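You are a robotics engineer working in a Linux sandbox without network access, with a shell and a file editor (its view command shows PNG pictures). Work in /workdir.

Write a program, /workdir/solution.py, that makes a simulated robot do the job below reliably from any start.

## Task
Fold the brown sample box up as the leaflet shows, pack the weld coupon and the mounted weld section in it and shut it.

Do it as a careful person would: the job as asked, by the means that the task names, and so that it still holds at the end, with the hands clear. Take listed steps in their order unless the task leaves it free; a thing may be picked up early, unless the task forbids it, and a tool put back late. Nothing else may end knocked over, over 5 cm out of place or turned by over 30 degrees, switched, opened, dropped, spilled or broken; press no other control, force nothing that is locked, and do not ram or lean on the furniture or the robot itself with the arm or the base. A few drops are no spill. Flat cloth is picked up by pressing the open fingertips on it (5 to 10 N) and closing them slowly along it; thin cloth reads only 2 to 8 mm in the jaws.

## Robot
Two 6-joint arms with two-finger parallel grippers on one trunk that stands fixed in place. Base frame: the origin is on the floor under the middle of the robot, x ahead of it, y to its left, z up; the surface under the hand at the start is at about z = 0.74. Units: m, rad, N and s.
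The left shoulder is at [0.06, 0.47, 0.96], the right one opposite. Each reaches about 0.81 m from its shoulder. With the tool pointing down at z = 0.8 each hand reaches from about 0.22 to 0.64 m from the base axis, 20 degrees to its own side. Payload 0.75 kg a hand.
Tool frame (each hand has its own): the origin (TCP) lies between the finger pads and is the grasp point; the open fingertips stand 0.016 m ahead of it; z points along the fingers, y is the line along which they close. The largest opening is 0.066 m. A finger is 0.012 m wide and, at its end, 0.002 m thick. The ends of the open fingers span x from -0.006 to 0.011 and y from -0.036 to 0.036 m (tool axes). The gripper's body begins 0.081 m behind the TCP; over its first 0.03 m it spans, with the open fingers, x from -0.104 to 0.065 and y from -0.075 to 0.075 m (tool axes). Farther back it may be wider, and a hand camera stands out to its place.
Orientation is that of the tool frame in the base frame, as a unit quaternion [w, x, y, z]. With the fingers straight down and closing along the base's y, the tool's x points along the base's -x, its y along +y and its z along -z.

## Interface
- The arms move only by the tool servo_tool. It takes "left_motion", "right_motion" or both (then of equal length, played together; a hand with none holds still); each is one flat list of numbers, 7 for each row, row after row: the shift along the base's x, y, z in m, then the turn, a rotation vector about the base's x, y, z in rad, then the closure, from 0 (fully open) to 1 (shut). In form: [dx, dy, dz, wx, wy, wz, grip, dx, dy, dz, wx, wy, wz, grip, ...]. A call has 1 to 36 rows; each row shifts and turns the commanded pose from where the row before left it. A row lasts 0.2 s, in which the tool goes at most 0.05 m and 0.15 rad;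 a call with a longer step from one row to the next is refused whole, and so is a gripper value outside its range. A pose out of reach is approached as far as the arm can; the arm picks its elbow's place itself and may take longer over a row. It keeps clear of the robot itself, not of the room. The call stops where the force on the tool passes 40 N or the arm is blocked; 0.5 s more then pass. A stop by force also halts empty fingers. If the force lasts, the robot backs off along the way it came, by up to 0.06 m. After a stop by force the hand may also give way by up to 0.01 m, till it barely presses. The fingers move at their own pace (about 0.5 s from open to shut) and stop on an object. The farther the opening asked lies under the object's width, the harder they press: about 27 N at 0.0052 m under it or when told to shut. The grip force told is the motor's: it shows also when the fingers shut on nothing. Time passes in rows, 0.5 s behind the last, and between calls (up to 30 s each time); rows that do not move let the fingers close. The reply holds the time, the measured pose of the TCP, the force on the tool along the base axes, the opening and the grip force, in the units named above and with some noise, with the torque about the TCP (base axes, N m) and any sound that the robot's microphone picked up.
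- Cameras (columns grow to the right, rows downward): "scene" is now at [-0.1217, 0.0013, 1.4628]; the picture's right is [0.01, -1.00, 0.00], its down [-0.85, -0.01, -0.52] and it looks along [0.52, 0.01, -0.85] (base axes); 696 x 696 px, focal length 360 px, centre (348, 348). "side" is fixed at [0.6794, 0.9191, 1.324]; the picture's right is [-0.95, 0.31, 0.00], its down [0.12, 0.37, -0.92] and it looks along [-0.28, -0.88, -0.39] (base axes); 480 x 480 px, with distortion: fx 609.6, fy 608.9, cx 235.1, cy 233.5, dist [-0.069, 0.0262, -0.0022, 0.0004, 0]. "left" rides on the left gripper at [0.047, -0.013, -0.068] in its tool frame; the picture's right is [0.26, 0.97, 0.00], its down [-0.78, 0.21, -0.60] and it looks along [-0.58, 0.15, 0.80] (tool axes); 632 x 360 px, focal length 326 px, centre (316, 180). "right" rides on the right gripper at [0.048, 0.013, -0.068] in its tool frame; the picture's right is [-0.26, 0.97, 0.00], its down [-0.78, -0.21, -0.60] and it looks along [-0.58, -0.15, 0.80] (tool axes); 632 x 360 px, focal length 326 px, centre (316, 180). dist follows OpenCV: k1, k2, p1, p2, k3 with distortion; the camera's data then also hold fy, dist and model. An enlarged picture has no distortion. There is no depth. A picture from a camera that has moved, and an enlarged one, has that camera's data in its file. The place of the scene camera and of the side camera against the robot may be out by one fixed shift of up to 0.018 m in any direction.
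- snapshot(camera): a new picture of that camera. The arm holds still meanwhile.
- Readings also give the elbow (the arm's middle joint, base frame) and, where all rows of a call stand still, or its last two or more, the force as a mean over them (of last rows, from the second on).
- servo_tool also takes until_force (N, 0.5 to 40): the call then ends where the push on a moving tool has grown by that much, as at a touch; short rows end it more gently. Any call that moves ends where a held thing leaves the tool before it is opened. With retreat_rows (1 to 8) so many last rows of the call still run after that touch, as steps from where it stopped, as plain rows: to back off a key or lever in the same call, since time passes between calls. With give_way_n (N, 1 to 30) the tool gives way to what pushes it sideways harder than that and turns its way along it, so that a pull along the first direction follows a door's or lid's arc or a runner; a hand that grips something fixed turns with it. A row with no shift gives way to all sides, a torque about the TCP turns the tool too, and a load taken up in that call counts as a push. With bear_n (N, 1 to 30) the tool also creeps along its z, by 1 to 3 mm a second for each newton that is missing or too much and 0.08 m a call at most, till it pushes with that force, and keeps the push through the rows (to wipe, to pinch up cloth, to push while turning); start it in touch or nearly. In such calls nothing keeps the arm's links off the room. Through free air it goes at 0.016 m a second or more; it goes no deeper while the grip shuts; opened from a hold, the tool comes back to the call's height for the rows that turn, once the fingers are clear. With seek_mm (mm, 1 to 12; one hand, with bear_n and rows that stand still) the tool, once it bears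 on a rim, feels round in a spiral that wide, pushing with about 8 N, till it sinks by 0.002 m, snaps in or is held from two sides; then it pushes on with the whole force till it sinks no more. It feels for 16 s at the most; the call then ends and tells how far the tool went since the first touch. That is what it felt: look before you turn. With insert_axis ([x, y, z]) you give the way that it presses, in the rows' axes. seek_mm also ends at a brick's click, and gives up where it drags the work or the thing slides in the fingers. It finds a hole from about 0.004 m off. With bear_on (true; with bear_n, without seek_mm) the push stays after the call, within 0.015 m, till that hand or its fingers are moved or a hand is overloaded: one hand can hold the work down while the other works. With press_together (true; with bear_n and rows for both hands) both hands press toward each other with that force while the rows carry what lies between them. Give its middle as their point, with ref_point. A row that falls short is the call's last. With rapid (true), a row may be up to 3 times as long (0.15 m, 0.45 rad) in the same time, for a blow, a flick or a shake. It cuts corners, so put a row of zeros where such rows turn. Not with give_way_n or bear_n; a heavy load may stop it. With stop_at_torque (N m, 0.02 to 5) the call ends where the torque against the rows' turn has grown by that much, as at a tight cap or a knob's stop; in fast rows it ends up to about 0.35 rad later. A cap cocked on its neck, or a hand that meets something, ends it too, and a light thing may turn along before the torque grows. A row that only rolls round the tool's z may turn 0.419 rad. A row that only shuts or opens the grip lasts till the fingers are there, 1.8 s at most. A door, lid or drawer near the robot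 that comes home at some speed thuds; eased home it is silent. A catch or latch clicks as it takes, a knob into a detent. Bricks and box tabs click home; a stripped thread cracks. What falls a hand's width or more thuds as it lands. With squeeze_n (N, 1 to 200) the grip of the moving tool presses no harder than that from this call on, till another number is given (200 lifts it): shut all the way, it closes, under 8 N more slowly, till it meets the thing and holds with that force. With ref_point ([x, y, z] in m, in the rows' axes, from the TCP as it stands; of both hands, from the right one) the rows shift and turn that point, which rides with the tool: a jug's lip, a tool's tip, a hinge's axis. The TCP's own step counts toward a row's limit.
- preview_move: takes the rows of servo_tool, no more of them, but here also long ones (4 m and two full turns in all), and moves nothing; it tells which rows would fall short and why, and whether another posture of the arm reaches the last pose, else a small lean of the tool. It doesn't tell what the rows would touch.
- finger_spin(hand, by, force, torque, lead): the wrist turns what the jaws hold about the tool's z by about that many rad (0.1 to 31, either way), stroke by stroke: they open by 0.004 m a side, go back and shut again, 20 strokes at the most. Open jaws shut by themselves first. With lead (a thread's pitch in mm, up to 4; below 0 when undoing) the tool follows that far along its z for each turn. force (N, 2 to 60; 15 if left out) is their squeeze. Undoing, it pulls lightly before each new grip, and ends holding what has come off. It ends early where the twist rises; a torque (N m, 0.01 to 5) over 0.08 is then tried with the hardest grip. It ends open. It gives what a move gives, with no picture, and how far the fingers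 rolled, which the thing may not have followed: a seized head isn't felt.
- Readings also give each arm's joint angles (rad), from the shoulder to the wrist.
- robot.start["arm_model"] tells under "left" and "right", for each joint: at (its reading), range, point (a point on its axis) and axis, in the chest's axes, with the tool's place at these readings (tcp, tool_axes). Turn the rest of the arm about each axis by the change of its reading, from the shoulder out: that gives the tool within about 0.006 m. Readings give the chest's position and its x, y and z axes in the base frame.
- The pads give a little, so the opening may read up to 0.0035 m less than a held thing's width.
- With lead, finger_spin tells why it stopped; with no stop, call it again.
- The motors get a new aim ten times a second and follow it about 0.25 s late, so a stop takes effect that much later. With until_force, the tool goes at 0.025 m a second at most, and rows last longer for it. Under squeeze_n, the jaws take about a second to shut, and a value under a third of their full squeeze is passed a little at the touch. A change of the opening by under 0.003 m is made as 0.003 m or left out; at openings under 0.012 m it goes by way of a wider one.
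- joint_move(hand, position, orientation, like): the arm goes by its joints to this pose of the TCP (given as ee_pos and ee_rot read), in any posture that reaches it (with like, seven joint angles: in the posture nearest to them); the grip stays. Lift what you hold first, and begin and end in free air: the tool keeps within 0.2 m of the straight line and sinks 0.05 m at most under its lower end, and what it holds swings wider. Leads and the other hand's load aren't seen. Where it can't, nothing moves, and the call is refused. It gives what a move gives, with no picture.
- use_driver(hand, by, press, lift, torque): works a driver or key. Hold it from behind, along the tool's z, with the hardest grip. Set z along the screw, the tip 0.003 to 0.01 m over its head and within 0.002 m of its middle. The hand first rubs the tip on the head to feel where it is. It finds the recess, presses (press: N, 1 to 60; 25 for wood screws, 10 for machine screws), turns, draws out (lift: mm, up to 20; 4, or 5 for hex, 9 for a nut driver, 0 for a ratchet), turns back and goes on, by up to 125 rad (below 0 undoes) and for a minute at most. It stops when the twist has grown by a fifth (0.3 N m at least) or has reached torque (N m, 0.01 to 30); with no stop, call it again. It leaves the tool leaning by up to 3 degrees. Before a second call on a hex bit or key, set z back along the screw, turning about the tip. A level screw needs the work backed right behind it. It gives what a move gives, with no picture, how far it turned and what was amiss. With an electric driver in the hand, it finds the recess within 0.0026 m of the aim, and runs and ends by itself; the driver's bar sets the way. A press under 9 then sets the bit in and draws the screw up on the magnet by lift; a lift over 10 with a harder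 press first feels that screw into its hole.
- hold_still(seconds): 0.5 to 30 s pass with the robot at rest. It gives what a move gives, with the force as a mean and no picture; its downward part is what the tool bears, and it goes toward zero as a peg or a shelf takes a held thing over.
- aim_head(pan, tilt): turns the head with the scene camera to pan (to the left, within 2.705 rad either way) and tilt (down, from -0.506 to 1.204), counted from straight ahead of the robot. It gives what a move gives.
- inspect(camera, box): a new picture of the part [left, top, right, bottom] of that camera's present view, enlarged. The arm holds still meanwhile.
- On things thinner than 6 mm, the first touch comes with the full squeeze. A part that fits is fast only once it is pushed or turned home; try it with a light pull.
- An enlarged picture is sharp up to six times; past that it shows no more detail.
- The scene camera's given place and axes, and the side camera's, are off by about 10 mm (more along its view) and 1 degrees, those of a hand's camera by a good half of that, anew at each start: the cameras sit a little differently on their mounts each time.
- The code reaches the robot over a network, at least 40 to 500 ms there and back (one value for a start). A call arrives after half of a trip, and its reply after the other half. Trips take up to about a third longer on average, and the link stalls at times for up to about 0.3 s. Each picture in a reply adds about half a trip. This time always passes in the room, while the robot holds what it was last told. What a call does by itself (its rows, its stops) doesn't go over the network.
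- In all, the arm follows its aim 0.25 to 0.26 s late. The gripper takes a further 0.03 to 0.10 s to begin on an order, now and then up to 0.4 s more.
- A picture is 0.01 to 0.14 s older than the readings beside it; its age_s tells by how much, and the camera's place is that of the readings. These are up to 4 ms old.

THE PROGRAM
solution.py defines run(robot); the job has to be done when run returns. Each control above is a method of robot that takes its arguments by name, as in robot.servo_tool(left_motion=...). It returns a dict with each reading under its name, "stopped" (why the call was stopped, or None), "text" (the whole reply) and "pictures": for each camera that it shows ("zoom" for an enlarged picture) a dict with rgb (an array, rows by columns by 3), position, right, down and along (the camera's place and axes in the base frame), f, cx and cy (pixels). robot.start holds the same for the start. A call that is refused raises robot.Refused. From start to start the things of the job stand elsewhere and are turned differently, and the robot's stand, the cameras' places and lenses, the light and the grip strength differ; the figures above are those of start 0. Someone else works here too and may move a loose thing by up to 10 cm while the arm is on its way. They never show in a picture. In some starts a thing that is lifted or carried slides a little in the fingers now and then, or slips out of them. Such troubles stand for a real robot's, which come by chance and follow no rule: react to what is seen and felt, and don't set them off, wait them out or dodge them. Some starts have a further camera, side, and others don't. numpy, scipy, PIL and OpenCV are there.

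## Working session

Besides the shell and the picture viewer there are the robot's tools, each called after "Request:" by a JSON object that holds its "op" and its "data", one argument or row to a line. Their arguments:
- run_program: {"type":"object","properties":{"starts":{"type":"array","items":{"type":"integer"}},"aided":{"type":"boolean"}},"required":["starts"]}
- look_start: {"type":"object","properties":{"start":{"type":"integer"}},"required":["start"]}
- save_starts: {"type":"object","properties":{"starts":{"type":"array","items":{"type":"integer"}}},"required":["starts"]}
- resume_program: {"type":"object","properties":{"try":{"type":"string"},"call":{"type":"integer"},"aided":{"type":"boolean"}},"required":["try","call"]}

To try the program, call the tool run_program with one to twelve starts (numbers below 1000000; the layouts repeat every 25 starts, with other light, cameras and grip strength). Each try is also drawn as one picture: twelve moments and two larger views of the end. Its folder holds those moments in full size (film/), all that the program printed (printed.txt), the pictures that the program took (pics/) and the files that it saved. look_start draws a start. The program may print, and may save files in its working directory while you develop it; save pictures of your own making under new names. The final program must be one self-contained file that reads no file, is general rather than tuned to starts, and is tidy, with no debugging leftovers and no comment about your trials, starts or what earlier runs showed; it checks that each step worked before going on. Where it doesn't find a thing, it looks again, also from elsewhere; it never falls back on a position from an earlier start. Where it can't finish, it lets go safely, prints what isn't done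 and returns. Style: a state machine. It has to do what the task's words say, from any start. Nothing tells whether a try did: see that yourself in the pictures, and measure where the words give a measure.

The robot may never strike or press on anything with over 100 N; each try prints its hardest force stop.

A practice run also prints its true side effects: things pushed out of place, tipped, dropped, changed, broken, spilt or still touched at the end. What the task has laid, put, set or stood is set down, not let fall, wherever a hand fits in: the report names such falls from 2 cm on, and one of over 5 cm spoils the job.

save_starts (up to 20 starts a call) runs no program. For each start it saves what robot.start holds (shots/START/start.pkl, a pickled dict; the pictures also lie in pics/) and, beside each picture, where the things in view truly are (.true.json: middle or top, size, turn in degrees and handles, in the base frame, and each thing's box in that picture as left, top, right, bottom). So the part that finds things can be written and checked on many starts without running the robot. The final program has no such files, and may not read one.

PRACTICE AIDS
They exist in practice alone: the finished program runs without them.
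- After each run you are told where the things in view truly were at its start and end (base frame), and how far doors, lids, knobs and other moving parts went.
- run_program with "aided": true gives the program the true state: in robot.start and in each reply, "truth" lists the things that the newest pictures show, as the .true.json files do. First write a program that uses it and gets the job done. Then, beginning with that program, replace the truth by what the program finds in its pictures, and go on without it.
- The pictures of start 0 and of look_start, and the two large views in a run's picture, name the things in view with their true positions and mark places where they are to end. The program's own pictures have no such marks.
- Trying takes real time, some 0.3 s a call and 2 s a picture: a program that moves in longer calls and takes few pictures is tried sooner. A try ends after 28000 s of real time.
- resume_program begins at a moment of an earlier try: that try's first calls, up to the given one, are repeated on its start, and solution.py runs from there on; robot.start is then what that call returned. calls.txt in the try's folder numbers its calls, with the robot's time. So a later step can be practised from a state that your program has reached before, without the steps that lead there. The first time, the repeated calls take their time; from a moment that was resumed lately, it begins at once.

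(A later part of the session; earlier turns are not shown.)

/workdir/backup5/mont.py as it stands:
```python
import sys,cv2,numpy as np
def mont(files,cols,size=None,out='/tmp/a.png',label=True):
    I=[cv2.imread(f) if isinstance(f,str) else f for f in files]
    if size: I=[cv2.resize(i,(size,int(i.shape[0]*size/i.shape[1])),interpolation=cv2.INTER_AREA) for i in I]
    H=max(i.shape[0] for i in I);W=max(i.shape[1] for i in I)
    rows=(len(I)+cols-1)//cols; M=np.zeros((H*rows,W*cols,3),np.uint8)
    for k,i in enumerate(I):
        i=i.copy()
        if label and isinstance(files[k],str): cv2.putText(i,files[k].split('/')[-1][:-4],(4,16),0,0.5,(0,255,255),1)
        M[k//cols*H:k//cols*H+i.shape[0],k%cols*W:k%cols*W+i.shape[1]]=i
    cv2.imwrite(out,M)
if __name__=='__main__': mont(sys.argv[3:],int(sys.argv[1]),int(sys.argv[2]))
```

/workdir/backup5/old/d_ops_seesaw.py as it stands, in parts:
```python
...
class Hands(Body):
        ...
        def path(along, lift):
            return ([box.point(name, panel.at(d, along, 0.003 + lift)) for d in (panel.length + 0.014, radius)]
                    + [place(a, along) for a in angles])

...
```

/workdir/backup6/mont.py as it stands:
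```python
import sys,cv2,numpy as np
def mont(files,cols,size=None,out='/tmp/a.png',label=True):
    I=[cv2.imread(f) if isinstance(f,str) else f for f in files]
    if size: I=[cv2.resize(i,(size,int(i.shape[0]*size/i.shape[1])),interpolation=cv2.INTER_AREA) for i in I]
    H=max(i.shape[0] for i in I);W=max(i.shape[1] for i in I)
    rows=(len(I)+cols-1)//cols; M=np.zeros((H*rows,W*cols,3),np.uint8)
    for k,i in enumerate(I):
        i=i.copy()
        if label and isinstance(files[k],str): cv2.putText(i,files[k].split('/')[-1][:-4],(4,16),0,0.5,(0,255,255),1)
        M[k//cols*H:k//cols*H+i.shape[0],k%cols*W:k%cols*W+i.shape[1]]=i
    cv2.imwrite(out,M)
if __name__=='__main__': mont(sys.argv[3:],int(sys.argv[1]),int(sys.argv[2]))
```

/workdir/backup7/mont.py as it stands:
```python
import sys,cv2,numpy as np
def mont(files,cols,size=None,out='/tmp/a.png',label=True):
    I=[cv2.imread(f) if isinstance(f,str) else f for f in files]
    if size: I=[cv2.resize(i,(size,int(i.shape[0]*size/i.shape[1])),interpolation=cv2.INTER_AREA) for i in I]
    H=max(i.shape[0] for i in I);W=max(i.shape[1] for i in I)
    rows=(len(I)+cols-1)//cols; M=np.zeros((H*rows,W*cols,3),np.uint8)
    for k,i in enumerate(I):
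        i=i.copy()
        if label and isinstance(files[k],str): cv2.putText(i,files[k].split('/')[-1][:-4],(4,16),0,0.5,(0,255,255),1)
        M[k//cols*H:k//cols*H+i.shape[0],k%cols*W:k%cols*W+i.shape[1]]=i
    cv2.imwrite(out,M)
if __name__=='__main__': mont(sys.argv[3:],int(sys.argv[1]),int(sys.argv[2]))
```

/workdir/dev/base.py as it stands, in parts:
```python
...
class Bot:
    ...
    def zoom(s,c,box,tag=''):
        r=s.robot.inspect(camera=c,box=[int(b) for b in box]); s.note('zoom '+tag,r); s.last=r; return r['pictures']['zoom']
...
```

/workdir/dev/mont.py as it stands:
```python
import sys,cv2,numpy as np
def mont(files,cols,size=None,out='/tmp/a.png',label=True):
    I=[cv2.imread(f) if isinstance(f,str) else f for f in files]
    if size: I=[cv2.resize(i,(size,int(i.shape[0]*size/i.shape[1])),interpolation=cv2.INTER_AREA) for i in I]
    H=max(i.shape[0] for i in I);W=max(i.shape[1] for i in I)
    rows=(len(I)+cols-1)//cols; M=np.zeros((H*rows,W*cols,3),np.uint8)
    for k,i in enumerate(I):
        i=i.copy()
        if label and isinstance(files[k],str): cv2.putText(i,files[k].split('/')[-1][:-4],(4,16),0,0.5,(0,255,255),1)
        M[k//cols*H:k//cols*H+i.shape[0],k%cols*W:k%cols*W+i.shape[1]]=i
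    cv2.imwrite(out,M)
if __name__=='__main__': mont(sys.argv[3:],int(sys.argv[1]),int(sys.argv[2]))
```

Request:
{"op": "run_program", "data": {
  "starts": [243,246,249,250,253,256,259,261,264,267,268,271],
  "aided": false
}}

```text
start 243: the program ran to its end; ended at 1519 s after 765 calls; force stops 0; side effects: none; picture: runs/074_start243/film.png
truly, at the start (base frame, m): brown sample box middle [0.415, -0.026, 0.741], turned 151.0 degrees; weld coupon middle [0.415, 0.284, 0.749], turned -66.0 degrees; brown sample box inside top [0.414, -0.028, 0.743], turned 151.0 degrees; mounted weld section middle [0.552, 0.219, 0.749], turned -41.0 degrees; brown sample box right back ear middle [0.263, -0.061, 0.741], turned to 0.0 degrees (shut 90.0, open 0.0); brown sample box right side middle [0.314, 0.031, 0.741], turned to 0.0 degrees (shut 90.0, open 0.0); brown sample box right front ear middle [0.367, 0.124, 0.741], turned to -0.0 degrees (shut 90.0, open 0.0); brown sample box back wall middle [0.363, -0.118, 0.741], turned to -0.0 degrees (shut 90.0, open 0.0); brown sample box right lid wing middle [0.22, -0.157, 0.741], turned to 0.0 degrees (shut 90.0, open 0.0); brown sample box lid middle [0.314, -0.206, 0.741], turned to -0.0 degrees (shut 90.0, open 0.0); brown sample box wall top middle [0.481, 0.09, 0.741], turned to -0.0 degrees (shut 90.0, open 0.0); brown sample box front wall middle [0.467, 0.066, 0.741], turned to -0.0 degrees (shut 90.0, open 0.0); brown sample box inner wall middle [0.494, 0.113, 0.741], turned to -0.0 degrees (shut 90.0, open 0.0); brown sample box left back ear middle [0.464, -0.175, 0.741], turned to 0.0 degrees (shut 90.0, open 0.0); brown sample box left side middle [0.516, -0.083, 0.741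], turned to 0.0 degrees (shut 90.0, open 0.0); brown sample box lid flap middle [0.267, -0.289, 0.741], turned to 0.0 degrees (shut 90.0, open 0.0)
truly, at the end (base frame, m): brown sample box middle [0.432, 0.092, 0.741], turned 154.0 degrees; weld coupon middle [0.448, 0.067, 0.752], turned 4.0 degrees; brown sample box inside top [0.431, 0.091, 0.743], turned 154.0 degrees; mounted weld section middle [0.38, 0.083, 0.752], turned 114.0 degrees; brown sample box right front ear middle [0.41, 0.19, 0.766], turned to 89.6 degrees (shut 90.0, open 0.0); brown sample box right side middle [0.35, 0.132, 0.766], turned to 89.7 degrees (shut 90.0, open 0.0); brown sample box wall top middle [0.467, 0.163, 0.789], turned to 94.1 degrees (shut 90.0, open 0.0); brown sample box right lid wing middle [0.353, 0.126, 0.768], turned to 93.9 degrees (shut 90.0, open 0.0); brown sample box front wall middle [0.468, 0.166, 0.766], turned to 89.4 degrees (shut 90.0, open 0.0); brown sample box inner wall middle [0.465, 0.16, 0.765], turned to 85.0 degrees (shut 90.0, open 0.0); brown sample box lid flap middle [0.463, 0.155, 0.763], turned to 84.8 degrees (shut 90.0, open 0.0); brown sample box lid middle [0.429, 0.086, 0.786], turned to 94.9 degrees (shut 90.0, open 0.0)
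truly, parts that move: brown sample box right back ear turns from 90 (shut) to 0 (open) degrees: 0 at the start, -54.4 to 146.2 on the way, 89.4 at the end; brown sample box right side turns from 90 (shut) to 0 (open) degrees: 0 at the start, 0 to 153.5 on the way, 89.7 at the end; brown sample box right front ear turns from 90 (shut) to 0 (open) degrees: -0 at the start, -54.4 to 155.3 on the way, 89.6 at the end; brown sample box back wall turns from 90 (shut) to 0 (open) degrees: -0 at the start, -2.7 to 90.5 on the way, 87.6 at the end; brown sample box right lid wing turns from 90 (shut) to 0 (open) degrees: 0 at the start, 0 to 162.7 on the way, 93.9 at the end; brown sample box lid turns from 90 (shut) to 0 (open) degrees: -0 at the start, -0 to 94.9 on the way, 94.9 at the end; brown sample box wall top turns from 90 (shut) to 0 (open) degrees: -0 at the start, -0.1 to 97.8 on the way, 94.1 at the end; brown sample box front wall turns from 90 (shut) to 0 (open) degrees: -0 at the start, -0 to 90.7 on the way, 89.4 at the end
weld coupon: stopped in row 5 (left hand): the held thing left the tool; the commanded pose is now the measured one
done: the box is folded, packed and shut

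start 246: the program ran to its end; ended at 1528 s after 751 calls; force stops 0; side effects: none; picture: runs/074_start246/film.png
truly, at the start (base frame, m): brown sample box middle [0.373, -0.007, 0.741], turned -156.0 degrees; weld coupon middle [0.309, 0.227, 0.749], turned 5.0 degrees; brown sample box inside top [0.373, -0.009, 0.743], turned -156.0 degrees; mounted weld section middle [0.432, 0.24, 0.749], turned 84.0 degrees; brown sample box right back ear middle [0.31, -0.15, 0.741], turned to 0.0 degrees (shut 90.0, open 0.0); brown sample box back wall middle [0.415, -0.104, 0.741], turned to -0.0 degrees (shut 90.0, open 0.0); brown sample box right side middle [0.267, -0.054, 0.741], turned to 0.0 degrees (shut 90.0, open 0.0); brown sample box right lid wing middle [0.361, -0.241, 0.741], turned to 0.0 degrees (shut 90.0, open 0.0); brown sample box lid middle [0.456, -0.196, 0.741], turned to 0.0 degrees (shut 90.0, open 0.0); brown sample box right front ear middle [0.223, 0.044, 0.741], turned to -0.0 degrees (shut 90.0, open 0.0); brown sample box left back ear middle [0.521, -0.056, 0.741], turned to 0.0 degrees (shut 90.0, open 0.0); brown sample box front wall middle [0.33, 0.09, 0.741], turned to -0.0 degrees (shut 90.0, open 0.0); brown sample box left side middle [0.478, 0.04, 0.741], turned to 0.0 degrees (shut 90.0, open 0.0); brown sample box wall top middle [0.319, 0.115, 0.741], turned to -0.0 degrees (shut 90.0, open 0.0); brown sample box left lid wing middle [0.554, -0.156, 0.741], turned to 0.0 degrees (shut 90.0, open 0.0); brown sample box inner wall middle [0.308, 0.139, 0.741], turned to 0.0 degrees (shut 90.0, open 0.0)
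truly, at the end (base frame, m): brown sample box middle [0.352, 0.004, 0.741], turned -8.0 degrees; weld coupon middle [0.324, 0.02, 0.752], turned 112.0 degrees; brown sample box inside top [0.352, 0.006, 0.743], turned -8.0 degrees; mounted weld section middle [0.4, 0.031, 0.752], turned 45.0 degrees; brown sample box left back ear middle [0.298, 0.091, 0.766], turned to 89.4 degrees (shut 90.0, open 0.0); brown sample box wall top middle [0.341, -0.074, 0.789], turned to 92.9 degrees (shut 90.0, open 0.0); brown sample box back wall middle [0.363, 0.086, 0.766], turned to 87.5 degrees (shut 90.0, open 0.0); brown sample box front wall middle [0.341, -0.077, 0.766], turned to 89.4 degrees (shut 90.0, open 0.0); brown sample box left front ear middle [0.28, -0.065, 0.766], turned to 89.6 degrees (shut 90.0, open 0.0); brown sample box inner wall middle [0.342, -0.07, 0.766], turned to 86.2 degrees (shut 90.0, open 0.0); brown sample box lid flap middle [0.343, -0.065, 0.766], turned to 85.8 degrees (shut 90.0, open 0.0); brown sample box right front ear middle [0.403, -0.082, 0.766], turned to 89.6 degrees (shut 90.0, open 0.0)
truly, parts that move: brown sample box right back ear turns from 90 (shut) to 0 (open) degrees: 0 at the start, -36.5 to 142 on the way, 89.4 at the end; brown sample box back wall turns from 90 (shut) to 0 (open) degrees: -0 at the start, -2.4 to 90.5 on the way, 87.5 at the end; brown sample box right side turns from 90 (shut) to 0 (open) degrees: 0 at the start, 0 to 148.8 on the way, 89.5 at the end; brown sample box right lid wing turns from 90 (shut) to 0 (open) degrees: 0 at the start, 0 to 167.4 on the way, 97.2 at the end; brown sample box lid turns from 90 (shut) to 0 (open) degrees: 0 at the start, 0 to 93.9 on the way, 93.9 at the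 end; brown sample box right front ear turns from 90 (shut) to 0 (open) degrees: -0 at the start, -36.5 to 155 on the way, 89.6 at the end; brown sample box left back ear turns from 90 (shut) to 0 (open) degrees: 0 at the start, -76.2 to 143.4 on the way, 89.4 at the end; brown sample box front wall turns from 90 (shut) to 0 (open) degrees: -0 at the start, -0 to 90.7 on the way, 89.4 at the end
done: the box is folded, packed and shut

start 249: the program ran to its end; ended at 1574 s after 730 calls; force stops 0; side effects: none; picture: runs/074_start249/film.png
truly, at the start (base frame, m): brown sample box middle [0.464, -0.066, 0.741], turned 174.0 degrees; weld coupon middle [0.471, 0.224, 0.749], turned -7.0 degrees; brown sample box inside top [0.464, -0.068, 0.743], turned 174.0 degrees; mounted weld section middle [0.361, 0.294, 0.749], turned 101.0 degrees; brown sample box right side middle [0.349, -0.055, 0.741], turned to 0.0 degrees (shut 90.0, open 0.0); brown sample box right back ear middle [0.339, -0.159, 0.741], turned to 0.0 degrees (shut 90.0, open 0.0); brown sample box back wall middle [0.454, -0.172, 0.741], turned to -0.0 degrees (shut 90.0, open 0.0); brown sample box right front ear middle [0.36, 0.052, 0.741], turned to -0.0 degrees (shut 90.0, open 0.0); brown sample box right lid wing middle [0.339, -0.264, 0.741], turned to 0.0 degrees (shut 90.0, open 0.0); brown sample box front wall middle [0.475, 0.039, 0.741], turned to -0.0 degrees (shut 90.0, open 0.0); brown sample box lid middle [0.444, -0.272, 0.741], turned to 0.0 degrees (shut 90.0, open 0.0); brown sample box wall top middle [0.478, 0.066, 0.741], turned to -0.0 degrees (shut 90.0, open 0.0); brown sample box inner wall middle [0.48, 0.093, 0.741], turned to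 0.0 degrees (shut 90.0, open 0.0); brown sample box left side middle [0.58, -0.078, 0.741], turned to 0.0 degrees (shut 90.0, open 0.0); brown sample box left back ear middle [0.569, -0.182, 0.741], turned to 0.0 degrees (shut 90.0, open 0.0); brown sample box left front ear middle [0.59, 0.029, 0.741], turned to -0.0 degrees (shut 90.0, open 0.0)
truly, at the end (base frame, m): brown sample box middle [0.416, -0.003, 0.741], turned -36.0 degrees; weld coupon middle [0.46, 0.009, 0.752], turned 144.0 degrees; brown sample box inside top [0.417, -0.002, 0.743], turned -36.0 degrees; mounted weld section middle [0.369, 0.006, 0.752], turned -26.0 degrees; brown sample box left back ear middle [0.409, 0.099, 0.766], turned to 89.4 degrees (shut 90.0, open 0.0); brown sample box wall top middle [0.37, -0.067, 0.789], turned to 94.3 degrees (shut 90.0, open 0.0); brown sample box right front ear middle [0.421, -0.103, 0.766], turned to 89.6 degrees (shut 90.0, open 0.0)
truly, parts that move: brown sample box right side turns from 90 (shut) to 0 (open) degrees: 0 at the start, 0 to 148.3 on the way, 89.7 at the end; brown sample box right back ear turns from 90 (shut) to 0 (open) degrees: 0 at the start, -34.2 to 147 on the way, 89.4 at the end; brown sample box back wall turns from 90 (shut) to 0 (open) degrees: -0 at the start, -2.5 to 90.5 on the way, 87.6 at the end; brown sample box right front ear turns from 90 (shut) to 0 (open) degrees: -0 at the start, -34.3 to 154.4 on the way, 89.6 at the end; brown sample box right lid wing turns from 90 (shut) to 0 (open) degrees: 0 at the start, 0 to 163.7 on the way, 96.5 at the end; brown sample box front wall turns from 90 (shut) to 0 (open) degrees: -0 at the start, -0 to 90.6 on the way, 89.4 at the end; brown sample box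 lid turns from 90 (shut) to 0 (open) degrees: 0 at the start, 0 to 94.9 on the way, 94.9 at the end; brown sample box wall top turns from 90 (shut) to 0 (open) degrees: -0 at the start, -0.1 to 98.5 on the way, 94.3 at the end
done: the box is folded, packed and shut

start 250: the program ran to its end; ended at 1725 s after 851 calls; force stops 0; side effects: none; picture: runs/074_start250/film.png
truly, at the start (base frame, m): brown sample box middle [0.432, -0.221, 0.741], turned 137.0 degrees; weld coupon middle [0.432, 0.088, 0.749], turned -180.0 degrees; brown sample box inside top [0.43, -0.223, 0.743], turned 137.0 degrees; mounted weld section middle [0.384, 0.005, 0.749], turned 178.0 degrees; brown sample box back wall middle [0.359, -0.299, 0.741], turned to -0.0 degrees (shut 90.0, open 0.0); sample box leaflet middle [0.556, -0.446, 0.873], turned -137.0 degrees; brown sample box left back ear middle [0.444, -0.377, 0.741], turned to 0.0 degrees (shut 90.0, open 0.0); brown sample box left side middle [0.516, -0.301, 0.741], turned to 0.0 degrees (shut 90.0, open 0.0); brown sample box lid middle [0.29, -0.372, 0.741], turned to 0.0 degrees (shut 90.0, open 0.0); brown sample box left lid wing middle [0.365, -0.446, 0.741], turned to 0.0 degrees (shut 90.0, open 0.0); brown sample box right back ear middle [0.275, -0.219, 0.741], turned to 0.0 degrees (shut 90.0, open 0.0); brown sample box right front ear middle [0.421, -0.064, 0.741], turned to -0.0 degrees (shut 90.0, open 0.0); brown sample box right side middle [0.347, -0.142, 0.741], turned to 0.0 degrees (shut 90.0, open 0.0); brown sample box front wall middle [0.504, -0.144, 0.741], turned to -0.0 degrees (shut 90.0, open 0.0); brown sample box left front ear middle [0.589, -0.222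, 0.741], turned to -0.0 degrees (shut 90.0, open 0.0); brown sample box right lid wing middle [0.211, -0.302, 0.741], turned to 0.0 degrees (shut 90.0, open 0.0)
truly, at the end (base frame, m): brown sample box middle [0.413, 0.018, 0.741], turned 151.0 degrees; weld coupon middle [0.433, -0.009, 0.752], turned 91.0 degrees; brown sample box inside top [0.412, 0.017, 0.743], turned 151.0 degrees; mounted weld section middle [0.361, 0.013, 0.752], turned 149.0 degrees; sample box leaflet middle [0.556, -0.446, 0.873], turned -137.0 degrees; brown sample box right front ear middle [0.396, 0.117, 0.766], turned to 89.6 degrees (shut 90.0, open 0.0); brown sample box wall top middle [0.451, 0.087, 0.789], turned to 94.9 degrees (shut 90.0, open 0.0); brown sample box right side middle [0.333, 0.062, 0.766], turned to 90.0 degrees (shut 90.0, open 0.0)
truly, parts that move: brown sample box back wall turns from 90 (shut) to 0 (open) degrees: -0 at the start, -2.5 to 90.5 on the way, 87.5 at the end; brown sample box left back ear turns from 90 (shut) to 0 (open) degrees: 0 at the start, -55.7 to 143.5 on the way, 89.4 at the end; brown sample box left side turns from 90 (shut) to 0 (open) degrees: 0 at the start, 0 to 153.8 on the way, 89.8 at the end; brown sample box lid turns from 90 (shut) to 0 (open) degrees: 0 at the start, 0 to 94 on the way, 93.9 at the end; brown sample box left lid wing turns from 90 (shut) to 0 (open) degrees: 0 at the start, 0 to 159.2 on the way, 93.2 at the end; brown sample box right back ear turns from 90 (shut) to 0 (open) degrees: 0 at the start, -40.1 to 147.1 on the way, 89.4 at the end; brown sample box right front ear turns from 90 (shut) to 0 (open) degrees: -0 at the start, -40.2 to 156.7 on the way, 89.6 at the end; brown sample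 box right side turns from 90 (shut) to 0 (open) degrees: 0 at the start, 0 to 149.7 on the way, 90 at the end
done: the box is folded, packed and shut

start 253: the program ran to its end; ended at 1565 s after 713 calls; force stops 0; side effects: none; picture: runs/074_start253/film.png
truly, at the start (base frame, m): brown sample box middle [0.443, -0.052, 0.741], turned 155.0 degrees; weld coupon middle [0.413, 0.255, 0.749], turned -85.0 degrees; brown sample box inside top [0.442, -0.054, 0.743], turned 155.0 degrees; mounted weld section middle [0.446, 0.36, 0.749], turned 32.0 degrees; brown sample box right back ear middle [0.294, -0.098, 0.741], turned to 0.0 degrees (shut 90.0, open 0.0); brown sample box right side middle [0.339, -0.003, 0.741], turned to 0.0 degrees (shut 90.0, open 0.0); brown sample box back wall middle [0.398, -0.148, 0.741], turned to -0.0 degrees (shut 90.0, open 0.0); brown sample box right lid wing middle [0.258, -0.196, 0.741], turned to 0.0 degrees (shut 90.0, open 0.0); brown sample box lid middle [0.354, -0.239, 0.741], turned to 0.0 degrees (shut 90.0, open 0.0); brown sample box right front ear middle [0.385, 0.094, 0.741], turned to -0.0 degrees (shut 90.0, open 0.0); brown sample box front wall middle [0.489, 0.043, 0.741], turned to -0.0 degrees (shut 90.0, open 0.0); brown sample box left back ear middle [0.502, -0.197, 0.741], turned to 0.0 degrees (shut 90.0, open 0.0); brown sample box left side middle [0.548, -0.102, 0.741], turned to 0.0 degrees (shut 90.0, open 0.0); brown sample box wall top middle [0.5, 0.068, 0.741], turned to -0.0 degrees (shut 90.0, open 0.0); brown sample box inner wall middle [0.512, 0.092, 0.741], turned to 0.0 degrees (shut 90.0, open 0.0); brown sample box left lid wing middle [0.448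, -0.287, 0.741], turned to 0.0 degrees (shut 90.0, open 0.0)
truly, at the end (base frame, m): brown sample box middle [0.389, -0.05, 0.741], turned -13.0 degrees; weld coupon middle [0.375, -0.023, 0.752], turned -162.0 degrees; brown sample box inside top [0.39, -0.048, 0.743], turned -13.0 degrees; mounted weld section middle [0.427, -0.079, 0.752], turned 110.0 degrees; brown sample box wall top middle [0.372, -0.127, 0.789], turned to 92.0 degrees (shut 90.0, open 0.0); brown sample box front wall middle [0.371, -0.13, 0.766], turned to 89.4 degrees (shut 90.0, open 0.0); brown sample box left front ear middle [0.311, -0.113, 0.766], turned to 89.6 degrees (shut 90.0, open 0.0); brown sample box inner wall middle [0.373, -0.123, 0.766], turned to 87.2 degrees (shut 90.0, open 0.0); brown sample box lid flap middle [0.374, -0.119, 0.764], turned to 85.1 degrees (shut 90.0, open 0.0); brown sample box right front ear middle [0.433, -0.14, 0.766], turned to 89.6 degrees (shut 90.0, open 0.0)
truly, parts that move: brown sample box right back ear turns from 90 (shut) to 0 (open) degrees: 0 at the start, -72.7 to 146.3 on the way, 89.4 at the end; brown sample box right side turns from 90 (shut) to 0 (open) degrees: 0 at the start, 0 to 159.2 on the way, 89.4 at the end; brown sample box back wall turns from 90 (shut) to 0 (open) degrees: -0 at the start, -2.7 to 90.5 on the way, 87.5 at the end; brown sample box right lid wing turns from 90 (shut) to 0 (open) degrees: 0 at the start, 0 to 160.4 on the way, 92.4 at the end; brown sample box lid turns from 90 (shut) to 0 (open) degrees: 0 at the start, 0 to 94.6 on the way, 94.6 at the end; brown sample box right front ear turns from 90 (shut) to 0 (open) degrees: -0 at the start, -72.8 to 154.2 on the way, 89.6 at the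 end; brown sample box front wall turns from 90 (shut) to 0 (open) degrees: -0 at the start, -0 to 90.7 on the way, 89.4 at the end; brown sample box left back ear turns from 90 (shut) to 0 (open) degrees: 0 at the start, -74.7 to 143.2 on the way, 89.4 at the end
done: the box is folded, packed and shut

start 256: the program ran to its end; ended at 1542 s after 765 calls; force stops 0; side effects: none; picture: runs/074_start256/film.png
truly, at the start (base frame, m): brown sample box middle [0.427, -0.057, 0.741], turned -154.0 degrees; weld coupon middle [0.644, 0.204, 0.749], turned -98.0 degrees; brown sample box inside top [0.428, -0.059, 0.743], turned -154.0 degrees; mounted weld section middle [0.487, 0.237, 0.749], turned 114.0 degrees; brown sample box right side middle [0.323, -0.108, 0.741], turned to 0.0 degrees (shut 90.0, open 0.0); brown sample box right front ear middle [0.276, -0.011, 0.741], turned to -0.0 degrees (shut 90.0, open 0.0); brown sample box right back ear middle [0.369, -0.202, 0.741], turned to 0.0 degrees (shut 90.0, open 0.0); brown sample box front wall middle [0.381, 0.038, 0.741], turned to -0.0 degrees (shut 90.0, open 0.0); brown sample box back wall middle [0.473, -0.153, 0.741], turned to -0.0 degrees (shut 90.0, open 0.0); brown sample box wall top middle [0.369, 0.062, 0.741], turned to -0.0 degrees (shut 90.0, open 0.0); brown sample box inner wall middle [0.357, 0.087, 0.741], turned to 0.0 degrees (shut 90.0, open 0.0); brown sample box right lid wing middle [0.423, -0.292, 0.741], turned to 0.0 degrees (shut 90.0, open 0.0); brown sample box left side middle [0.531, -0.007, 0.741], turned to 0.0 degrees (shut 90.0, open 0.0); brown sample box left front ear middle [0.484, 0.09, 0.741], turned to -0.0 degrees (shut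 90.0, open 0.0); brown sample box lid middle [0.517, -0.243, 0.741], turned to 0.0 degrees (shut 90.0, open 0.0); brown sample box left back ear middle [0.577, -0.102, 0.741], turned to 0.0 degrees (shut 90.0, open 0.0)
truly, at the end (base frame, m): brown sample box middle [0.371, 0.115, 0.741], turned -169.0 degrees; weld coupon middle [0.404, 0.082, 0.752], turned 11.0 degrees; brown sample box inside top [0.371, 0.114, 0.743], turned -169.0 degrees; mounted weld section middle [0.336, 0.075, 0.752], turned 125.0 degrees; brown sample box wall top middle [0.356, 0.192, 0.789], turned to 93.1 degrees (shut 90.0, open 0.0); brown sample box front wall middle [0.355, 0.196, 0.766], turned to 89.4 degrees (shut 90.0, open 0.0); brown sample box right front ear middle [0.295, 0.18, 0.766], turned to 89.6 degrees (shut 90.0, open 0.0); brown sample box inner wall middle [0.357, 0.189, 0.766], turned to 86.1 degrees (shut 90.0, open 0.0); brown sample box lid flap middle [0.358, 0.184, 0.763], turned to 84.8 degrees (shut 90.0, open 0.0); brown sample box left front ear middle [0.417, 0.204, 0.766], turned to 89.6 degrees (shut 90.0, open 0.0); brown sample box lid middle [0.372, 0.108, 0.786], turned to 94.9 degrees (shut 90.0, open 0.0); brown sample box right side middle [0.281, 0.098, 0.766], turned to 89.6 degrees (shut 90.0, open 0.0); brown sample box right lid wing middle [0.288, 0.094, 0.768], turned to 94.7 degrees (shut 90.0, open 0.0); brown sample box left side middle [0.461, 0.133, 0.766], turned to 89.6 degrees (shut 90.0, open 0.0); brown sample box left lid wing middle [0.455, 0.127, 0.768], turned to 96.4 degrees (shut 90.0, open 0.0)
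truly, parts that move: brown sample box right side turns from 90 (shut) to 0 (open) degrees: 0 at the start, 0 to 155.7 on the way, 89.6 at the end; brown sample box right front ear turns from 90 (shut) to 0 (open) degrees: -0 at the start, -62.6 to 153.2 on the way, 89.6 at the end; brown sample box right back ear turns from 90 (shut) to 0 (open) degrees: 0 at the start, -62.5 to 144 on the way, 89.4 at the end; brown sample box front wall turns from 90 (shut) to 0 (open) degrees: -0 at the start, -0 to 90.9 on the way, 89.4 at the end; brown sample box back wall turns from 90 (shut) to 0 (open) degrees: -0 at the start, -2.6 to 90.5 on the way, 87.6 at the end; brown sample box wall top turns from 90 (shut) to 0 (open) degrees: -0 at the start, -0.1 to 98.4 on the way, 93.1 at the end; brown sample box inner wall turns from 90 (shut) to 0 (open) degrees: 0 at the start, 0 to 109.7 on the way, 86.1 at the end; brown sample box right lid wing turns from 90 (shut) to 0 (open) degrees: 0 at the start, 0 to 161.6 on the way, 94.7 at the end
done: the box is folded, packed and shut

start 259: the program ran to its end; ended at 1765 s after 826 calls; force stops 0; side effects: none; picture: runs/074_start259/film.png
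truly, at the start (base frame, m): brown sample box middle [0.362, -0.177, 0.741], turned 164.0 degrees; weld coupon middle [0.517, 0.048, 0.749], turned 12.0 degrees; brown sample box inside top [0.361, -0.179, 0.743], turned 164.0 degrees; mounted weld section middle [0.67, 0.137, 0.749], turned 95.0 degrees; brown sample box front wall middle [0.39, -0.075, 0.741], turned to -0.0 degrees (shut 90.0, open 0.0); brown sample box right side middle [0.25, -0.146, 0.741], turned to 0.0 degrees (shut 90.0, open 0.0); brown sample box wall top middle [0.398, -0.049, 0.741], turned to -0.0 degrees (shut 90.0, open 0.0); brown sample box right front ear middle [0.28, -0.042, 0.741], turned to -0.0 degrees (shut 90.0, open 0.0); brown sample box inner wall middle [0.405, -0.023, 0.741], turned to 0.0 degrees (shut 90.0, open 0.0); brown sample box back wall middle [0.333, -0.279, 0.741], turned to -0.0 degrees (shut 90.0, open 0.0); brown sample box left side middle [0.473, -0.209, 0.741], turned to 0.0 degrees (shut 90.0, open 0.0); brown sample box right back ear middle [0.222, -0.247, 0.741], turned to 0.0 degrees (shut 90.0, open 0.0); brown sample box left front ear middle [0.502, -0.105, 0.741], turned to -0.0 degrees (shut 90.0, open 0.0); brown sample box left back ear middle [0.444, -0.31, 0.741], turned to 0.0 degrees (shut 90.0, open 0.0); brown sample box lid middle [0.306, -0.376, 0.741], turned to 0.0 degrees (shut 90.0, open 0.0); brown sample box right lid wing middle [0.203, -0.35, 0.741], turned to 0.0 degrees (shut 90.0, open 0.0)
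truly, at the end (base frame, m): brown sample box middle [0.456, 0.035, 0.741], turned 170.0 degrees; weld coupon middle [0.426, 0.004, 0.752], turned 170.0 degrees; brown sample box inside top [0.456, 0.033, 0.743], turned 170.0 degrees; mounted weld section middle [0.495, -0.003, 0.752], turned 114.0 degrees; sample box leaflet middle [0.636, -0.428, 0.873], turned -141.0 degrees; brown sample box right front ear middle [0.408, 0.123, 0.766], turned to 89.6 degrees (shut 90.0, open 0.0)
truly, parts that move: brown sample box front wall turns from 90 (shut) to 0 (open) degrees: -0 at the start, -0.2 to 90.6 on the way, 89.4 at the end; brown sample box right side turns from 90 (shut) to 0 (open) degrees: 0 at the start, 0 to 147.8 on the way, 89.8 at the end; brown sample box wall top turns from 90 (shut) to 0 (open) degrees: -0 at the start, -0.1 to 98.5 on the way, 94.3 at the end; brown sample box right front ear turns from 90 (shut) to 0 (open) degrees: -0 at the start, -32.3 to 154.5 on the way, 89.6 at the end; brown sample box inner wall turns from 90 (shut) to 0 (open) degrees: 0 at the start, 0 to 109.5 on the way, 84.8 at the end; brown sample box back wall turns from 90 (shut) to 0 (open) degrees: -0 at the start, -2.6 to 90.5 on the way, 87.6 at the end; brown sample box left side turns from 90 (shut) to 0 (open) degrees: 0 at the start, 0 to 148.8 on the way, 89.6 at the end; brown sample box right back ear turns from 90 (shut) to 0 (open) degrees: 0 at the start, -32.2 to 145.6 on the way, 89.4 at the end
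done: the box is folded, packed and shut

start 261: the program ran to its end; ended at 1476 s after 710 calls; force stops 0; side effects: none; picture: runs/074_start261/film.png
truly, at the start (base frame, m): brown sample box middle [0.435, 0.037, 0.741], turned 165.0 degrees; weld coupon middle [0.573, 0.251, 0.749], turned -176.0 degrees; brown sample box inside top [0.434, 0.035, 0.743], turned 165.0 degrees; mounted weld section middle [0.345, 0.286, 0.749], turned -17.0 degrees; brown sample box right back ear middle [0.296, -0.035, 0.741], turned to 0.0 degrees (shut 90.0, open 0.0); brown sample box right lid wing middle [0.279, -0.139, 0.741], turned to 0.0 degrees (shut 90.0, open 0.0); brown sample box right side middle [0.323, 0.066, 0.741], turned to 0.0 degrees (shut 90.0, open 0.0); brown sample box right front ear middle [0.351, 0.17, 0.741], turned to -0.0 degrees (shut 90.0, open 0.0); brown sample box back wall middle [0.408, -0.066, 0.741], turned to -0.0 degrees (shut 90.0, open 0.0); brown sample box lid middle [0.382, -0.163, 0.741], turned to 0.0 degrees (shut 90.0, open 0.0); brown sample box inner wall middle [0.476, 0.191, 0.741], turned to 0.0 degrees (shut 90.0, open 0.0); brown sample box wall top middle [0.469, 0.165, 0.741], turned to -0.0 degrees (shut 90.0, open 0.0); brown sample box front wall middle [0.462, 0.139, 0.741], turned to -0.0 degrees (shut 90.0, open 0.0); brown sample box lid flap middle [0.357, -0.255, 0.741], turned to 0.0 degrees (shut 90.0, open 0.0); brown sample box left back ear middle [0.519, -0.095, 0.741], turned to 0.0 degrees (shut 90.0, open 0.0); brown sample box left lid wing middle [0.483, -0.193, 0.741], turned to 0.0 degrees (shut 90.0, open 0.0)
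truly, at the end (base frame, m): brown sample box middle [0.408, 0.156, 0.741], turned -170.0 degrees; weld coupon middle [0.434, 0.143, 0.752], turned 41.0 degrees; brown sample box inside top [0.408, 0.155, 0.743], turned -170.0 degrees; mounted weld section middle [0.361, 0.169, 0.752], turned 178.0 degrees; brown sample box wall top middle [0.394, 0.234, 0.789], turned to 93.2 degrees (shut 90.0, open 0.0); brown sample box right front ear middle [0.332, 0.222, 0.766], turned to 89.6 degrees (shut 90.0, open 0.0); brown sample box front wall middle [0.393, 0.237, 0.766], turned to 89.4 degrees (shut 90.0, open 0.0); brown sample box inner wall middle [0.394, 0.23, 0.766], turned to 86.0 degrees (shut 90.0, open 0.0); brown sample box lid flap middle [0.395, 0.225, 0.763], turned to 84.8 degrees (shut 90.0, open 0.0); brown sample box left front ear middle [0.455, 0.245, 0.766], turned to 89.6 degrees (shut 90.0, open 0.0); brown sample box right side middle [0.318, 0.14, 0.766], turned to 89.6 degrees (shut 90.0, open 0.0); brown sample box lid middle [0.409, 0.149, 0.786], turned to 94.9 degrees (shut 90.0, open 0.0); brown sample box right lid wing middle [0.324, 0.136, 0.768], turned to 91.2 degrees (shut 90.0, open 0.0); brown sample box left lid wing middle [0.493, 0.167, 0.768], turned to 96.0 degrees (shut 90.0, open 0.0); brown sample box left side middle [0.498, 0.173, 0.766], turned to 89.6 degrees (shut 90.0, open 0.0)
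truly, parts that move: brown sample box right back ear turns from 90 (shut) to 0 (open) degrees: 0 at the start, -71.3 to 145 on the way, 89.4 at the end; brown sample box right lid wing turns from 90 (shut) to 0 (open) degrees: 0 at the start, 0 to 158.7 on the way, 91.2 at the end; brown sample box right side turns from 90 (shut) to 0 (open) degrees: 0 at the start, 0 to 158.7 on the way, 89.6 at the end; brown sample box right front ear turns from 90 (shut) to 0 (open) degrees: -0 at the start, -71.4 to 155.3 on the way, 89.6 at the end; brown sample box back wall turns from 90 (shut) to 0 (open) degrees: -0 at the start, -2.4 to 90.5 on the way, 87.5 at the end; brown sample box lid turns from 90 (shut) to 0 (open) degrees: 0 at the start, 0 to 94.9 on the way, 94.9 at the end; brown sample box inner wall turns from 90 (shut) to 0 (open) degrees: 0 at the start, 0 to 109.6 on the way, 86 at the end; brown sample box wall top turns from 90 (shut) to 0 (open) degrees: -0 at the start, -0.1 to 99.1 on the way, 93.2 at the end
done: the box is folded, packed and shut

start 264: the program ran to its end; ended at 1773 s after 813 calls; force stops 0; side effects: none; picture: runs/074_start264/film.png
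truly, at the start (base frame, m): brown sample box middle [0.369, -0.098, 0.741], turned 136.0 degrees; weld coupon middle [0.559, 0.104, 0.749], turned -24.0 degrees; brown sample box inside top [0.367, -0.099, 0.743], turned 136.0 degrees; mounted weld section middle [0.618, 0.179, 0.749], turned 108.0 degrees; brown sample box right back ear middle [0.212, -0.093, 0.741], turned to 0.0 degrees (shut 90.0, open 0.0); brown sample box right side middle [0.286, -0.017, 0.741], turned to 0.0 degrees (shut 90.0, open 0.0); brown sample box back wall middle [0.295, -0.174, 0.741], turned to -0.0 degrees (shut 90.0, open 0.0); brown sample box right lid wing middle [0.147, -0.174, 0.741], turned to 0.0 degrees (shut 90.0, open 0.0); brown sample box lid middle [0.225, -0.246, 0.741], turned to 0.0 degrees (shut 90.0, open 0.0); brown sample box right front ear middle [0.361, 0.059, 0.741], turned to -0.0 degrees (shut 90.0, open 0.0); brown sample box front wall middle [0.442, -0.022, 0.741], turned to -0.0 degrees (shut 90.0, open 0.0); brown sample box left back ear middle [0.378, -0.254, 0.741], turned to 0.0 degrees (shut 90.0, open 0.0); brown sample box left side middle [0.451, -0.179, 0.741], turned to 0.0 degrees (shut 90.0, open 0.0); brown sample box wall top middle [0.461, -0.003, 0.741], turned to -0.0 degrees (shut 90.0, open 0.0); brown sample box inner wall middle [0.48, 0.017, 0.741], turned to 0.0 degrees (shut 90.0, open 0.0); brown sample box left lid wing middle [0.298, -0.322, 0.741], turned to 0.0 degrees (shut 90.0, open 0.0)
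truly, at the end (base frame, m): brown sample box middle [0.37, -0.066, 0.741], turned 17.0 degrees; weld coupon middle [0.341, -0.067, 0.752], turned -103.0 degrees; brown sample box inside top [0.369, -0.064, 0.743], turned 17.0 degrees; mounted weld section middle [0.411, -0.023, 0.752], turned 155.0 degrees; brown sample box left front ear middle [0.333, -0.159, 0.766], turned to 89.6 degrees (shut 90.0, open 0.0); brown sample box wall top middle [0.393, -0.141, 0.789], turned to 93.5 degrees (shut 90.0, open 0.0); brown sample box front wall middle [0.394, -0.144, 0.766], turned to 89.4 degrees (shut 90.0, open 0.0); brown sample box inner wall middle [0.392, -0.138, 0.765], turned to 85.6 degrees (shut 90.0, open 0.0); brown sample box lid flap middle [0.39, -0.133, 0.763], turned to 85.1 degrees (shut 90.0, open 0.0); brown sample box left side middle [0.282, -0.093, 0.766], turned to 89.6 degrees (shut 90.0, open 0.0); brown sample box left lid wing middle [0.287, -0.086, 0.768], turned to 96.2 degrees (shut 90.0, open 0.0); brown sample box right front ear middle [0.452, -0.123, 0.766], turned to 89.6 degrees (shut 90.0, open 0.0); brown sample box lid middle [0.368, -0.06, 0.786], turned to 94.6 degrees (shut 90.0, open 0.0)
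truly, parts that move: brown sample box right back ear turns from 90 (shut) to 0 (open) degrees: 0 at the start, -53.4 to 143.6 on the way, 89.4 at the end; brown sample box right side turns from 90 (shut) to 0 (open) degrees: 0 at the start, 0 to 153.1 on the way, 89.6 at the end; brown sample box back wall turns from 90 (shut) to 0 (open) degrees: -0 at the start, -2.6 to 90.5 on the way, 87.8 at the end; brown sample box right lid wing turns from 90 (shut) to 0 (open) degrees: 0 at the start, 0 to 172 on the way, 95.6 at the end; brown sample box lid turns from 90 (shut) to 0 (open) degrees: 0 at the start, -0.1 to 94.6 on the way, 94.6 at the end; brown sample box right front ear turns from 90 (shut) to 0 (open) degrees: -0 at the start, -53.4 to 155.2 on the way, 89.6 at the end; brown sample box front wall turns from 90 (shut) to 0 (open) degrees: -0 at the start, -0 to 90.7 on the way, 89.4 at the end; brown sample box left back ear turns from 90 (shut) to 0 (open) degrees: 0 at the start, -65.9 to 141.6 on the way, 89.4 at the end
done: the box is folded, packed and shut

start 267: the program ran to its end; ended at 1370 s after 691 calls; force stops 0; side effects: none; picture: runs/074_start267/film.png
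truly, at the start (base frame, m): brown sample box middle [0.345, -0.15, 0.741], turned 157.0 degrees; weld coupon middle [0.627, 0.124, 0.749], turned 97.0 degrees; brown sample box inside top [0.345, -0.152, 0.743], turned 157.0 degrees; mounted weld section middle [0.623, -0.09, 0.749], turned -150.0 degrees; brown sample box left back ear middle [0.411, -0.292, 0.741], turned to 0.0 degrees (shut 90.0, open 0.0); sample box leaflet middle [0.65, -0.361, 0.873], turned -114.0 degrees; brown sample box left side middle [0.452, -0.195, 0.741], turned to 0.0 degrees (shut 90.0, open 0.0); brown sample box left lid wing middle [0.362, -0.384, 0.741], turned to 0.0 degrees (shut 90.0, open 0.0); brown sample box back wall middle [0.305, -0.248, 0.741], turned to -0.0 degrees (shut 90.0, open 0.0); brown sample box right front ear middle [0.28, -0.006, 0.741], turned to -0.0 degrees (shut 90.0, open 0.0); brown sample box inner wall middle [0.407, -0.002, 0.741], turned to 0.0 degrees (shut 90.0, open 0.0); brown sample box lid middle [0.266, -0.34, 0.741], turned to 0.0 degrees (shut 90.0, open 0.0); brown sample box wall top middle [0.396, -0.027, 0.741], turned to -0.0 degrees (shut 90.0, open 0.0); brown sample box front wall middle [0.386, -0.052, 0.741], turned to -0.0 degrees (shut 90.0, open 0.0); brown sample box left front ear middle [0.493, -0.095, 0.741], turned to -0.0 degrees (shut 90.0, open 0.0); brown sample box lid flap middle [0.229, -0.429, 0.741], turned to 0.0 degrees (shut 90.0, open 0.0)
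truly, at the end (base frame, m): brown sample box middle [0.451, -0.205, 0.741], turned 37.0 degrees; weld coupon middle [0.699, 0.134, 0.749], turned 106.0 degrees; brown sample box inside top [0.45, -0.204, 0.743], turned 37.0 degrees; mounted weld section middle [0.398, -0.207, 0.752], turned -67.0 degrees; brown sample box left side middle [0.378, -0.26, 0.766], turned to 89.3 degrees (shut 90.0, open 0.0); brown sample box left front ear middle [0.449, -0.305, 0.766], turned to 89.6 degrees (shut 90.0, open 0.0); brown sample box wall top middle [0.499, -0.267, 0.79], turned to 80.0 degrees (shut 90.0, open 0.0); brown sample box left back ear middle [0.351, -0.18, 0.766], turned to 84.5 degrees (shut 90.0, open 0.0); brown sample box left lid wing middle [0.275, -0.115, 0.82], turned to 93.7 degrees (shut 90.0, open 0.0); brown sample box inner wall middle [0.496, -0.264, 0.767], turned to 99.0 degrees (shut 90.0, open 0.0); brown sample box front wall middle [0.501, -0.27, 0.766], turned to 89.5 degrees (shut 90.0, open 0.0); brown sample box back wall middle [0.388, -0.122, 0.749], turned to 18.4 degrees (shut 90.0, open 0.0); brown sample box right front ear middle [0.548, -0.23, 0.766], turned to 89.6 degrees (shut 90.0, open 0.0); sample box leaflet middle [0.65, -0.361, 0.873], turned -114.0 degrees; brown sample box lid middle [0.338, -0.056, 0.804], turned to 19.8 degrees (shut 90.0, open 0.0); brown sample box lid flap middle [0.306, -0.013, 0.87], turned to 72.1 degrees (shut 90.0, open 0.0)
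truly, parts that move: brown sample box left back ear turns from 90 (shut) to 0 (open) degrees: 0 at the start, -54.6 to 146.5 on the way, 84.5 at the end; brown sample box left side turns from 90 (shut) to 0 (open) degrees: 0 at the start, 0 to 153.7 on the way, 89.3 at the end; brown sample box left lid wing turns from 90 (shut) to 0 (open) degrees: 0 at the start, 0 to 163.2 on the way, 93.7 at the end; brown sample box back wall turns from 90 (shut) to 0 (open) degrees: -0 at the start, -2.7 to 52.7 on the way, 18.4 at the end; brown sample box right front ear turns from 90 (shut) to 0 (open) degrees: -0 at the start, -62.2 to 155 on the way, 89.6 at the end; brown sample box inner wall turns from 90 (shut) to 0 (open) degrees: 0 at the start, 0 to 109.4 on the way, 99 at the end; brown sample box lid turns from 90 (shut) to 0 (open) degrees: 0 at the start, 0 to 57.1 on the way, 19.8 at the end; brown sample box wall top turns from 90 (shut) to 0 (open) degrees: -0 at the start, -0 to 98.4 on the way, 80 at the end
cannot go on: the hands cannot reach the box for 'weld coupon'
not done: pack the weld coupon, shut the box

start 268: the program ran to its end; ended at 1565 s after 722 calls; force stops 0; side effects: none; picture: runs/074_start268/film.png
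truly, at the start (base frame, m): brown sample box middle [0.415, -0.026, 0.741], turned 151.0 degrees; weld coupon middle [0.415, 0.284, 0.749], turned -66.0 degrees; brown sample box inside top [0.414, -0.028, 0.743], turned 151.0 degrees; mounted weld section middle [0.552, 0.218, 0.749], turned -41.0 degrees; brown sample box back wall middle [0.363, -0.118, 0.741], turned to -0.0 degrees (shut 90.0, open 0.0); brown sample box right back ear middle [0.263, -0.061, 0.741], turned to 0.0 degrees (shut 90.0, open 0.0); brown sample box right side middle [0.314, 0.031, 0.741], turned to 0.0 degrees (shut 90.0, open 0.0); brown sample box right front ear middle [0.367, 0.124, 0.741], turned to -0.0 degrees (shut 90.0, open 0.0); brown sample box lid middle [0.314, -0.206, 0.741], turned to -0.0 degrees (shut 90.0, open 0.0); brown sample box right lid wing middle [0.22, -0.157, 0.741], turned to 0.0 degrees (shut 90.0, open 0.0); brown sample box left back ear middle [0.464, -0.175, 0.741], turned to 0.0 degrees (shut 90.0, open 0.0); brown sample box inner wall middle [0.494, 0.113, 0.741], turned to -0.0 degrees (shut 90.0, open 0.0); brown sample box left side middle [0.516, -0.083, 0.741], turned to 0.0 degrees (shut 90.0, open 0.0); brown sample box wall top middle [0.481, 0.09, 0.741], turned to -0.0 degrees (shut 90.0, open 0.0); brown sample box front wall middle [0.467, 0.066, 0.741], turned to -0.0 degrees (shut 90.0, open 0.0); brown sample box left lid wing middle [0.404, -0.26, 0.741], turned to 0.0 degrees (shut 90.0, open 0.0)
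truly, at the end (base frame, m): brown sample box middle [0.447, 0.052, 0.741], turned 161.0 degrees; weld coupon middle [0.41, 0.029, 0.752], turned -19.0 degrees; brown sample box inside top [0.446, 0.05, 0.743], turned 161.0 degrees; mounted weld section middle [0.479, 0.01, 0.752], turned 31.0 degrees; brown sample box right front ear middle [0.413, 0.146, 0.766], turned to 89.6 degrees (shut 90.0, open 0.0); brown sample box wall top middle [0.472, 0.126, 0.789], turned to 93.5 degrees (shut 90.0, open 0.0); brown sample box right side middle [0.36, 0.081, 0.766], turned to 89.6 degrees (shut 90.0, open 0.0); brown sample box front wall middle [0.474, 0.129, 0.766], turned to 89.4 degrees (shut 90.0, open 0.0); brown sample box right lid wing middle [0.364, 0.075, 0.768], turned to 92.6 degrees (shut 90.0, open 0.0); brown sample box inner wall middle [0.471, 0.122, 0.765], turned to 85.6 degrees (shut 90.0, open 0.0); brown sample box lid flap middle [0.47, 0.118, 0.763], turned to 84.8 degrees (shut 90.0, open 0.0)
truly, parts that move: brown sample box back wall turns from 90 (shut) to 0 (open) degrees: -0 at the start, -2.7 to 90.5 on the way, 87.5 at the end; brown sample box right back ear turns from 90 (shut) to 0 (open) degrees: 0 at the start, -59.3 to 145.1 on the way, 89.4 at the end; brown sample box right side turns from 90 (shut) to 0 (open) degrees: 0 at the start, 0 to 155 on the way, 89.6 at the end; brown sample box right front ear turns from 90 (shut) to 0 (open) degrees: -0 at the start, -59.3 to 155.3 on the way, 89.6 at the end; brown sample box lid turns from 90 (shut) to 0 (open) degrees: -0 at the start, -0 to 94.9 on the way, 94.8 at the end; brown sample box right lid wing turns from 90 (shut) to 0 (open) degrees: 0 at the start, 0 to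 157.7 on the way, 92.6 at the end; brown sample box left back ear turns from 90 (shut) to 0 (open) degrees: 0 at the start, -38.3 to 146.8 on the way, 89.4 at the end; brown sample box inner wall turns from 90 (shut) to 0 (open) degrees: -0 at the start, -0 to 109.6 on the way, 85.6 at the end
done: the box is folded, packed and shut

start 271: the program ran to its end; ended at 1492 s after 784 calls; force stops 0; side effects: none; picture: runs/074_start271/film.png
truly, at the start (base frame, m): brown sample box middle [0.373, -0.007, 0.741], turned -156.0 degrees; weld coupon middle [0.309, 0.227, 0.749], turned 5.0 degrees; brown sample box inside top [0.373, -0.009, 0.743], turned -156.0 degrees; mounted weld section middle [0.432, 0.24, 0.749], turned 84.0 degrees; brown sample box back wall middle [0.415, -0.104, 0.741], turned to -0.0 degrees (shut 90.0, open 0.0); brown sample box right side middle [0.267, -0.054, 0.741], turned to 0.0 degrees (shut 90.0, open 0.0); brown sample box right back ear middle [0.31, -0.15, 0.741], turned to 0.0 degrees (shut 90.0, open 0.0); brown sample box front wall middle [0.33, 0.09, 0.741], turned to -0.0 degrees (shut 90.0, open 0.0); brown sample box left side middle [0.478, 0.04, 0.741], turned to 0.0 degrees (shut 90.0, open 0.0); brown sample box right front ear middle [0.223, 0.044, 0.741], turned to -0.0 degrees (shut 90.0, open 0.0); brown sample box left back ear middle [0.521, -0.057, 0.741], turned to 0.0 degrees (shut 90.0, open 0.0); brown sample box lid middle [0.456, -0.196, 0.741], turned to 0.0 degrees (shut 90.0, open 0.0); brown sample box wall top middle [0.319, 0.115, 0.741], turned to -0.0 degrees (shut 90.0, open 0.0); brown sample box right lid wing middle [0.361, -0.241, 0.741], turned to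 0.0 degrees (shut 90.0, open 0.0); brown sample box left front ear middle [0.435, 0.138, 0.741], turned to -0.0 degrees (shut 90.0, open 0.0); brown sample box inner wall middle [0.308, 0.139, 0.741], turned to 0.0 degrees (shut 90.0, open 0.0)
truly, at the end (base frame, m): brown sample box middle [0.378, -0.055, 0.741], turned -26.0 degrees; weld coupon middle [0.345, -0.066, 0.752], turned -26.0 degrees; brown sample box inside top [0.378, -0.053, 0.743], turned -26.0 degrees; mounted weld section middle [0.352, -0.007, 0.752], turned 148.0 degrees; brown sample box wall top middle [0.343, -0.126, 0.789], turned to 92.6 degrees (shut 90.0, open 0.0); brown sample box right front ear middle [0.4, -0.153, 0.766], turned to 89.6 degrees (shut 90.0, open 0.0); brown sample box front wall middle [0.342, -0.129, 0.766], turned to 89.4 degrees (shut 90.0, open 0.0); brown sample box inner wall middle [0.345, -0.122, 0.766], turned to 86.5 degrees (shut 90.0, open 0.0); brown sample box lid flap middle [0.347, -0.118, 0.764], turned to 85.0 degrees (shut 90.0, open 0.0); brown sample box left front ear middle [0.287, -0.098, 0.766], turned to 89.6 degrees (shut 90.0, open 0.0)
truly, parts that move: brown sample box back wall turns from 90 (shut) to 0 (open) degrees: -0 at the start, -2.6 to 90.5 on the way, 87.5 at the end; brown sample box right side turns from 90 (shut) to 0 (open) degrees: 0 at the start, 0 to 148.4 on the way, 89.6 at the end; brown sample box right back ear turns from 90 (shut) to 0 (open) degrees: 0 at the start, -34.3 to 143.3 on the way, 89.4 at the end; brown sample box front wall turns from 90 (shut) to 0 (open) degrees: -0 at the start, -0 to 90.7 on the way, 89.4 at the end; brown sample box left side turns from 90 (shut) to 0 (open) degrees: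 0 at the start, 0 to 159.8 on the way, 89.4 at the end; brown sample box right front ear turns from 90 (shut) to 0 (open) degrees: -0 at the start, -34.3 to 154.7 on the way, 89.6 at the end; brown sample box left back ear turns from 90 (shut) to 0 (open) degrees: 0 at the start, -74.8 to 141.7 on the way, 89.4 at the end; brown sample box lid turns from 90 (shut) to 0 (open) degrees: 0 at the start, 0 to 94.6 on the way, 94.6 at the end
done: the box is folded, packed and shut
```

```bash
cd /workdir; md5sum solution.py backup8/final_c.py; python3 - <<'E'
import cv2,glob,sys
sys.path.insert(0,'dev')
from mont import mont
F=[]
for s in (243,246,249,250,253,256,259,261,264,267,268,271):
    z=sorted(glob.glob(f'runs/074_start{s}/pics/*zoom.png'),key=lambda p:int(p.split('/')[-1].split('_')[0]))
    i=cv2.resize(cv2.imread(z[-1]),(400,400),interpolation=cv2.INTER_AREA)
    cv2.putText(i,str(s),(6,30),0,1,(0,255,255),2); F.append(i)
mont(F,4,400,'/tmp/end074.png')
E
```

```text
1054f9a2f10140447eed1b0a008d3e54  solution.py
1054f9a2f10140447eed1b0a008d3e54  backup8/final_c.py
```

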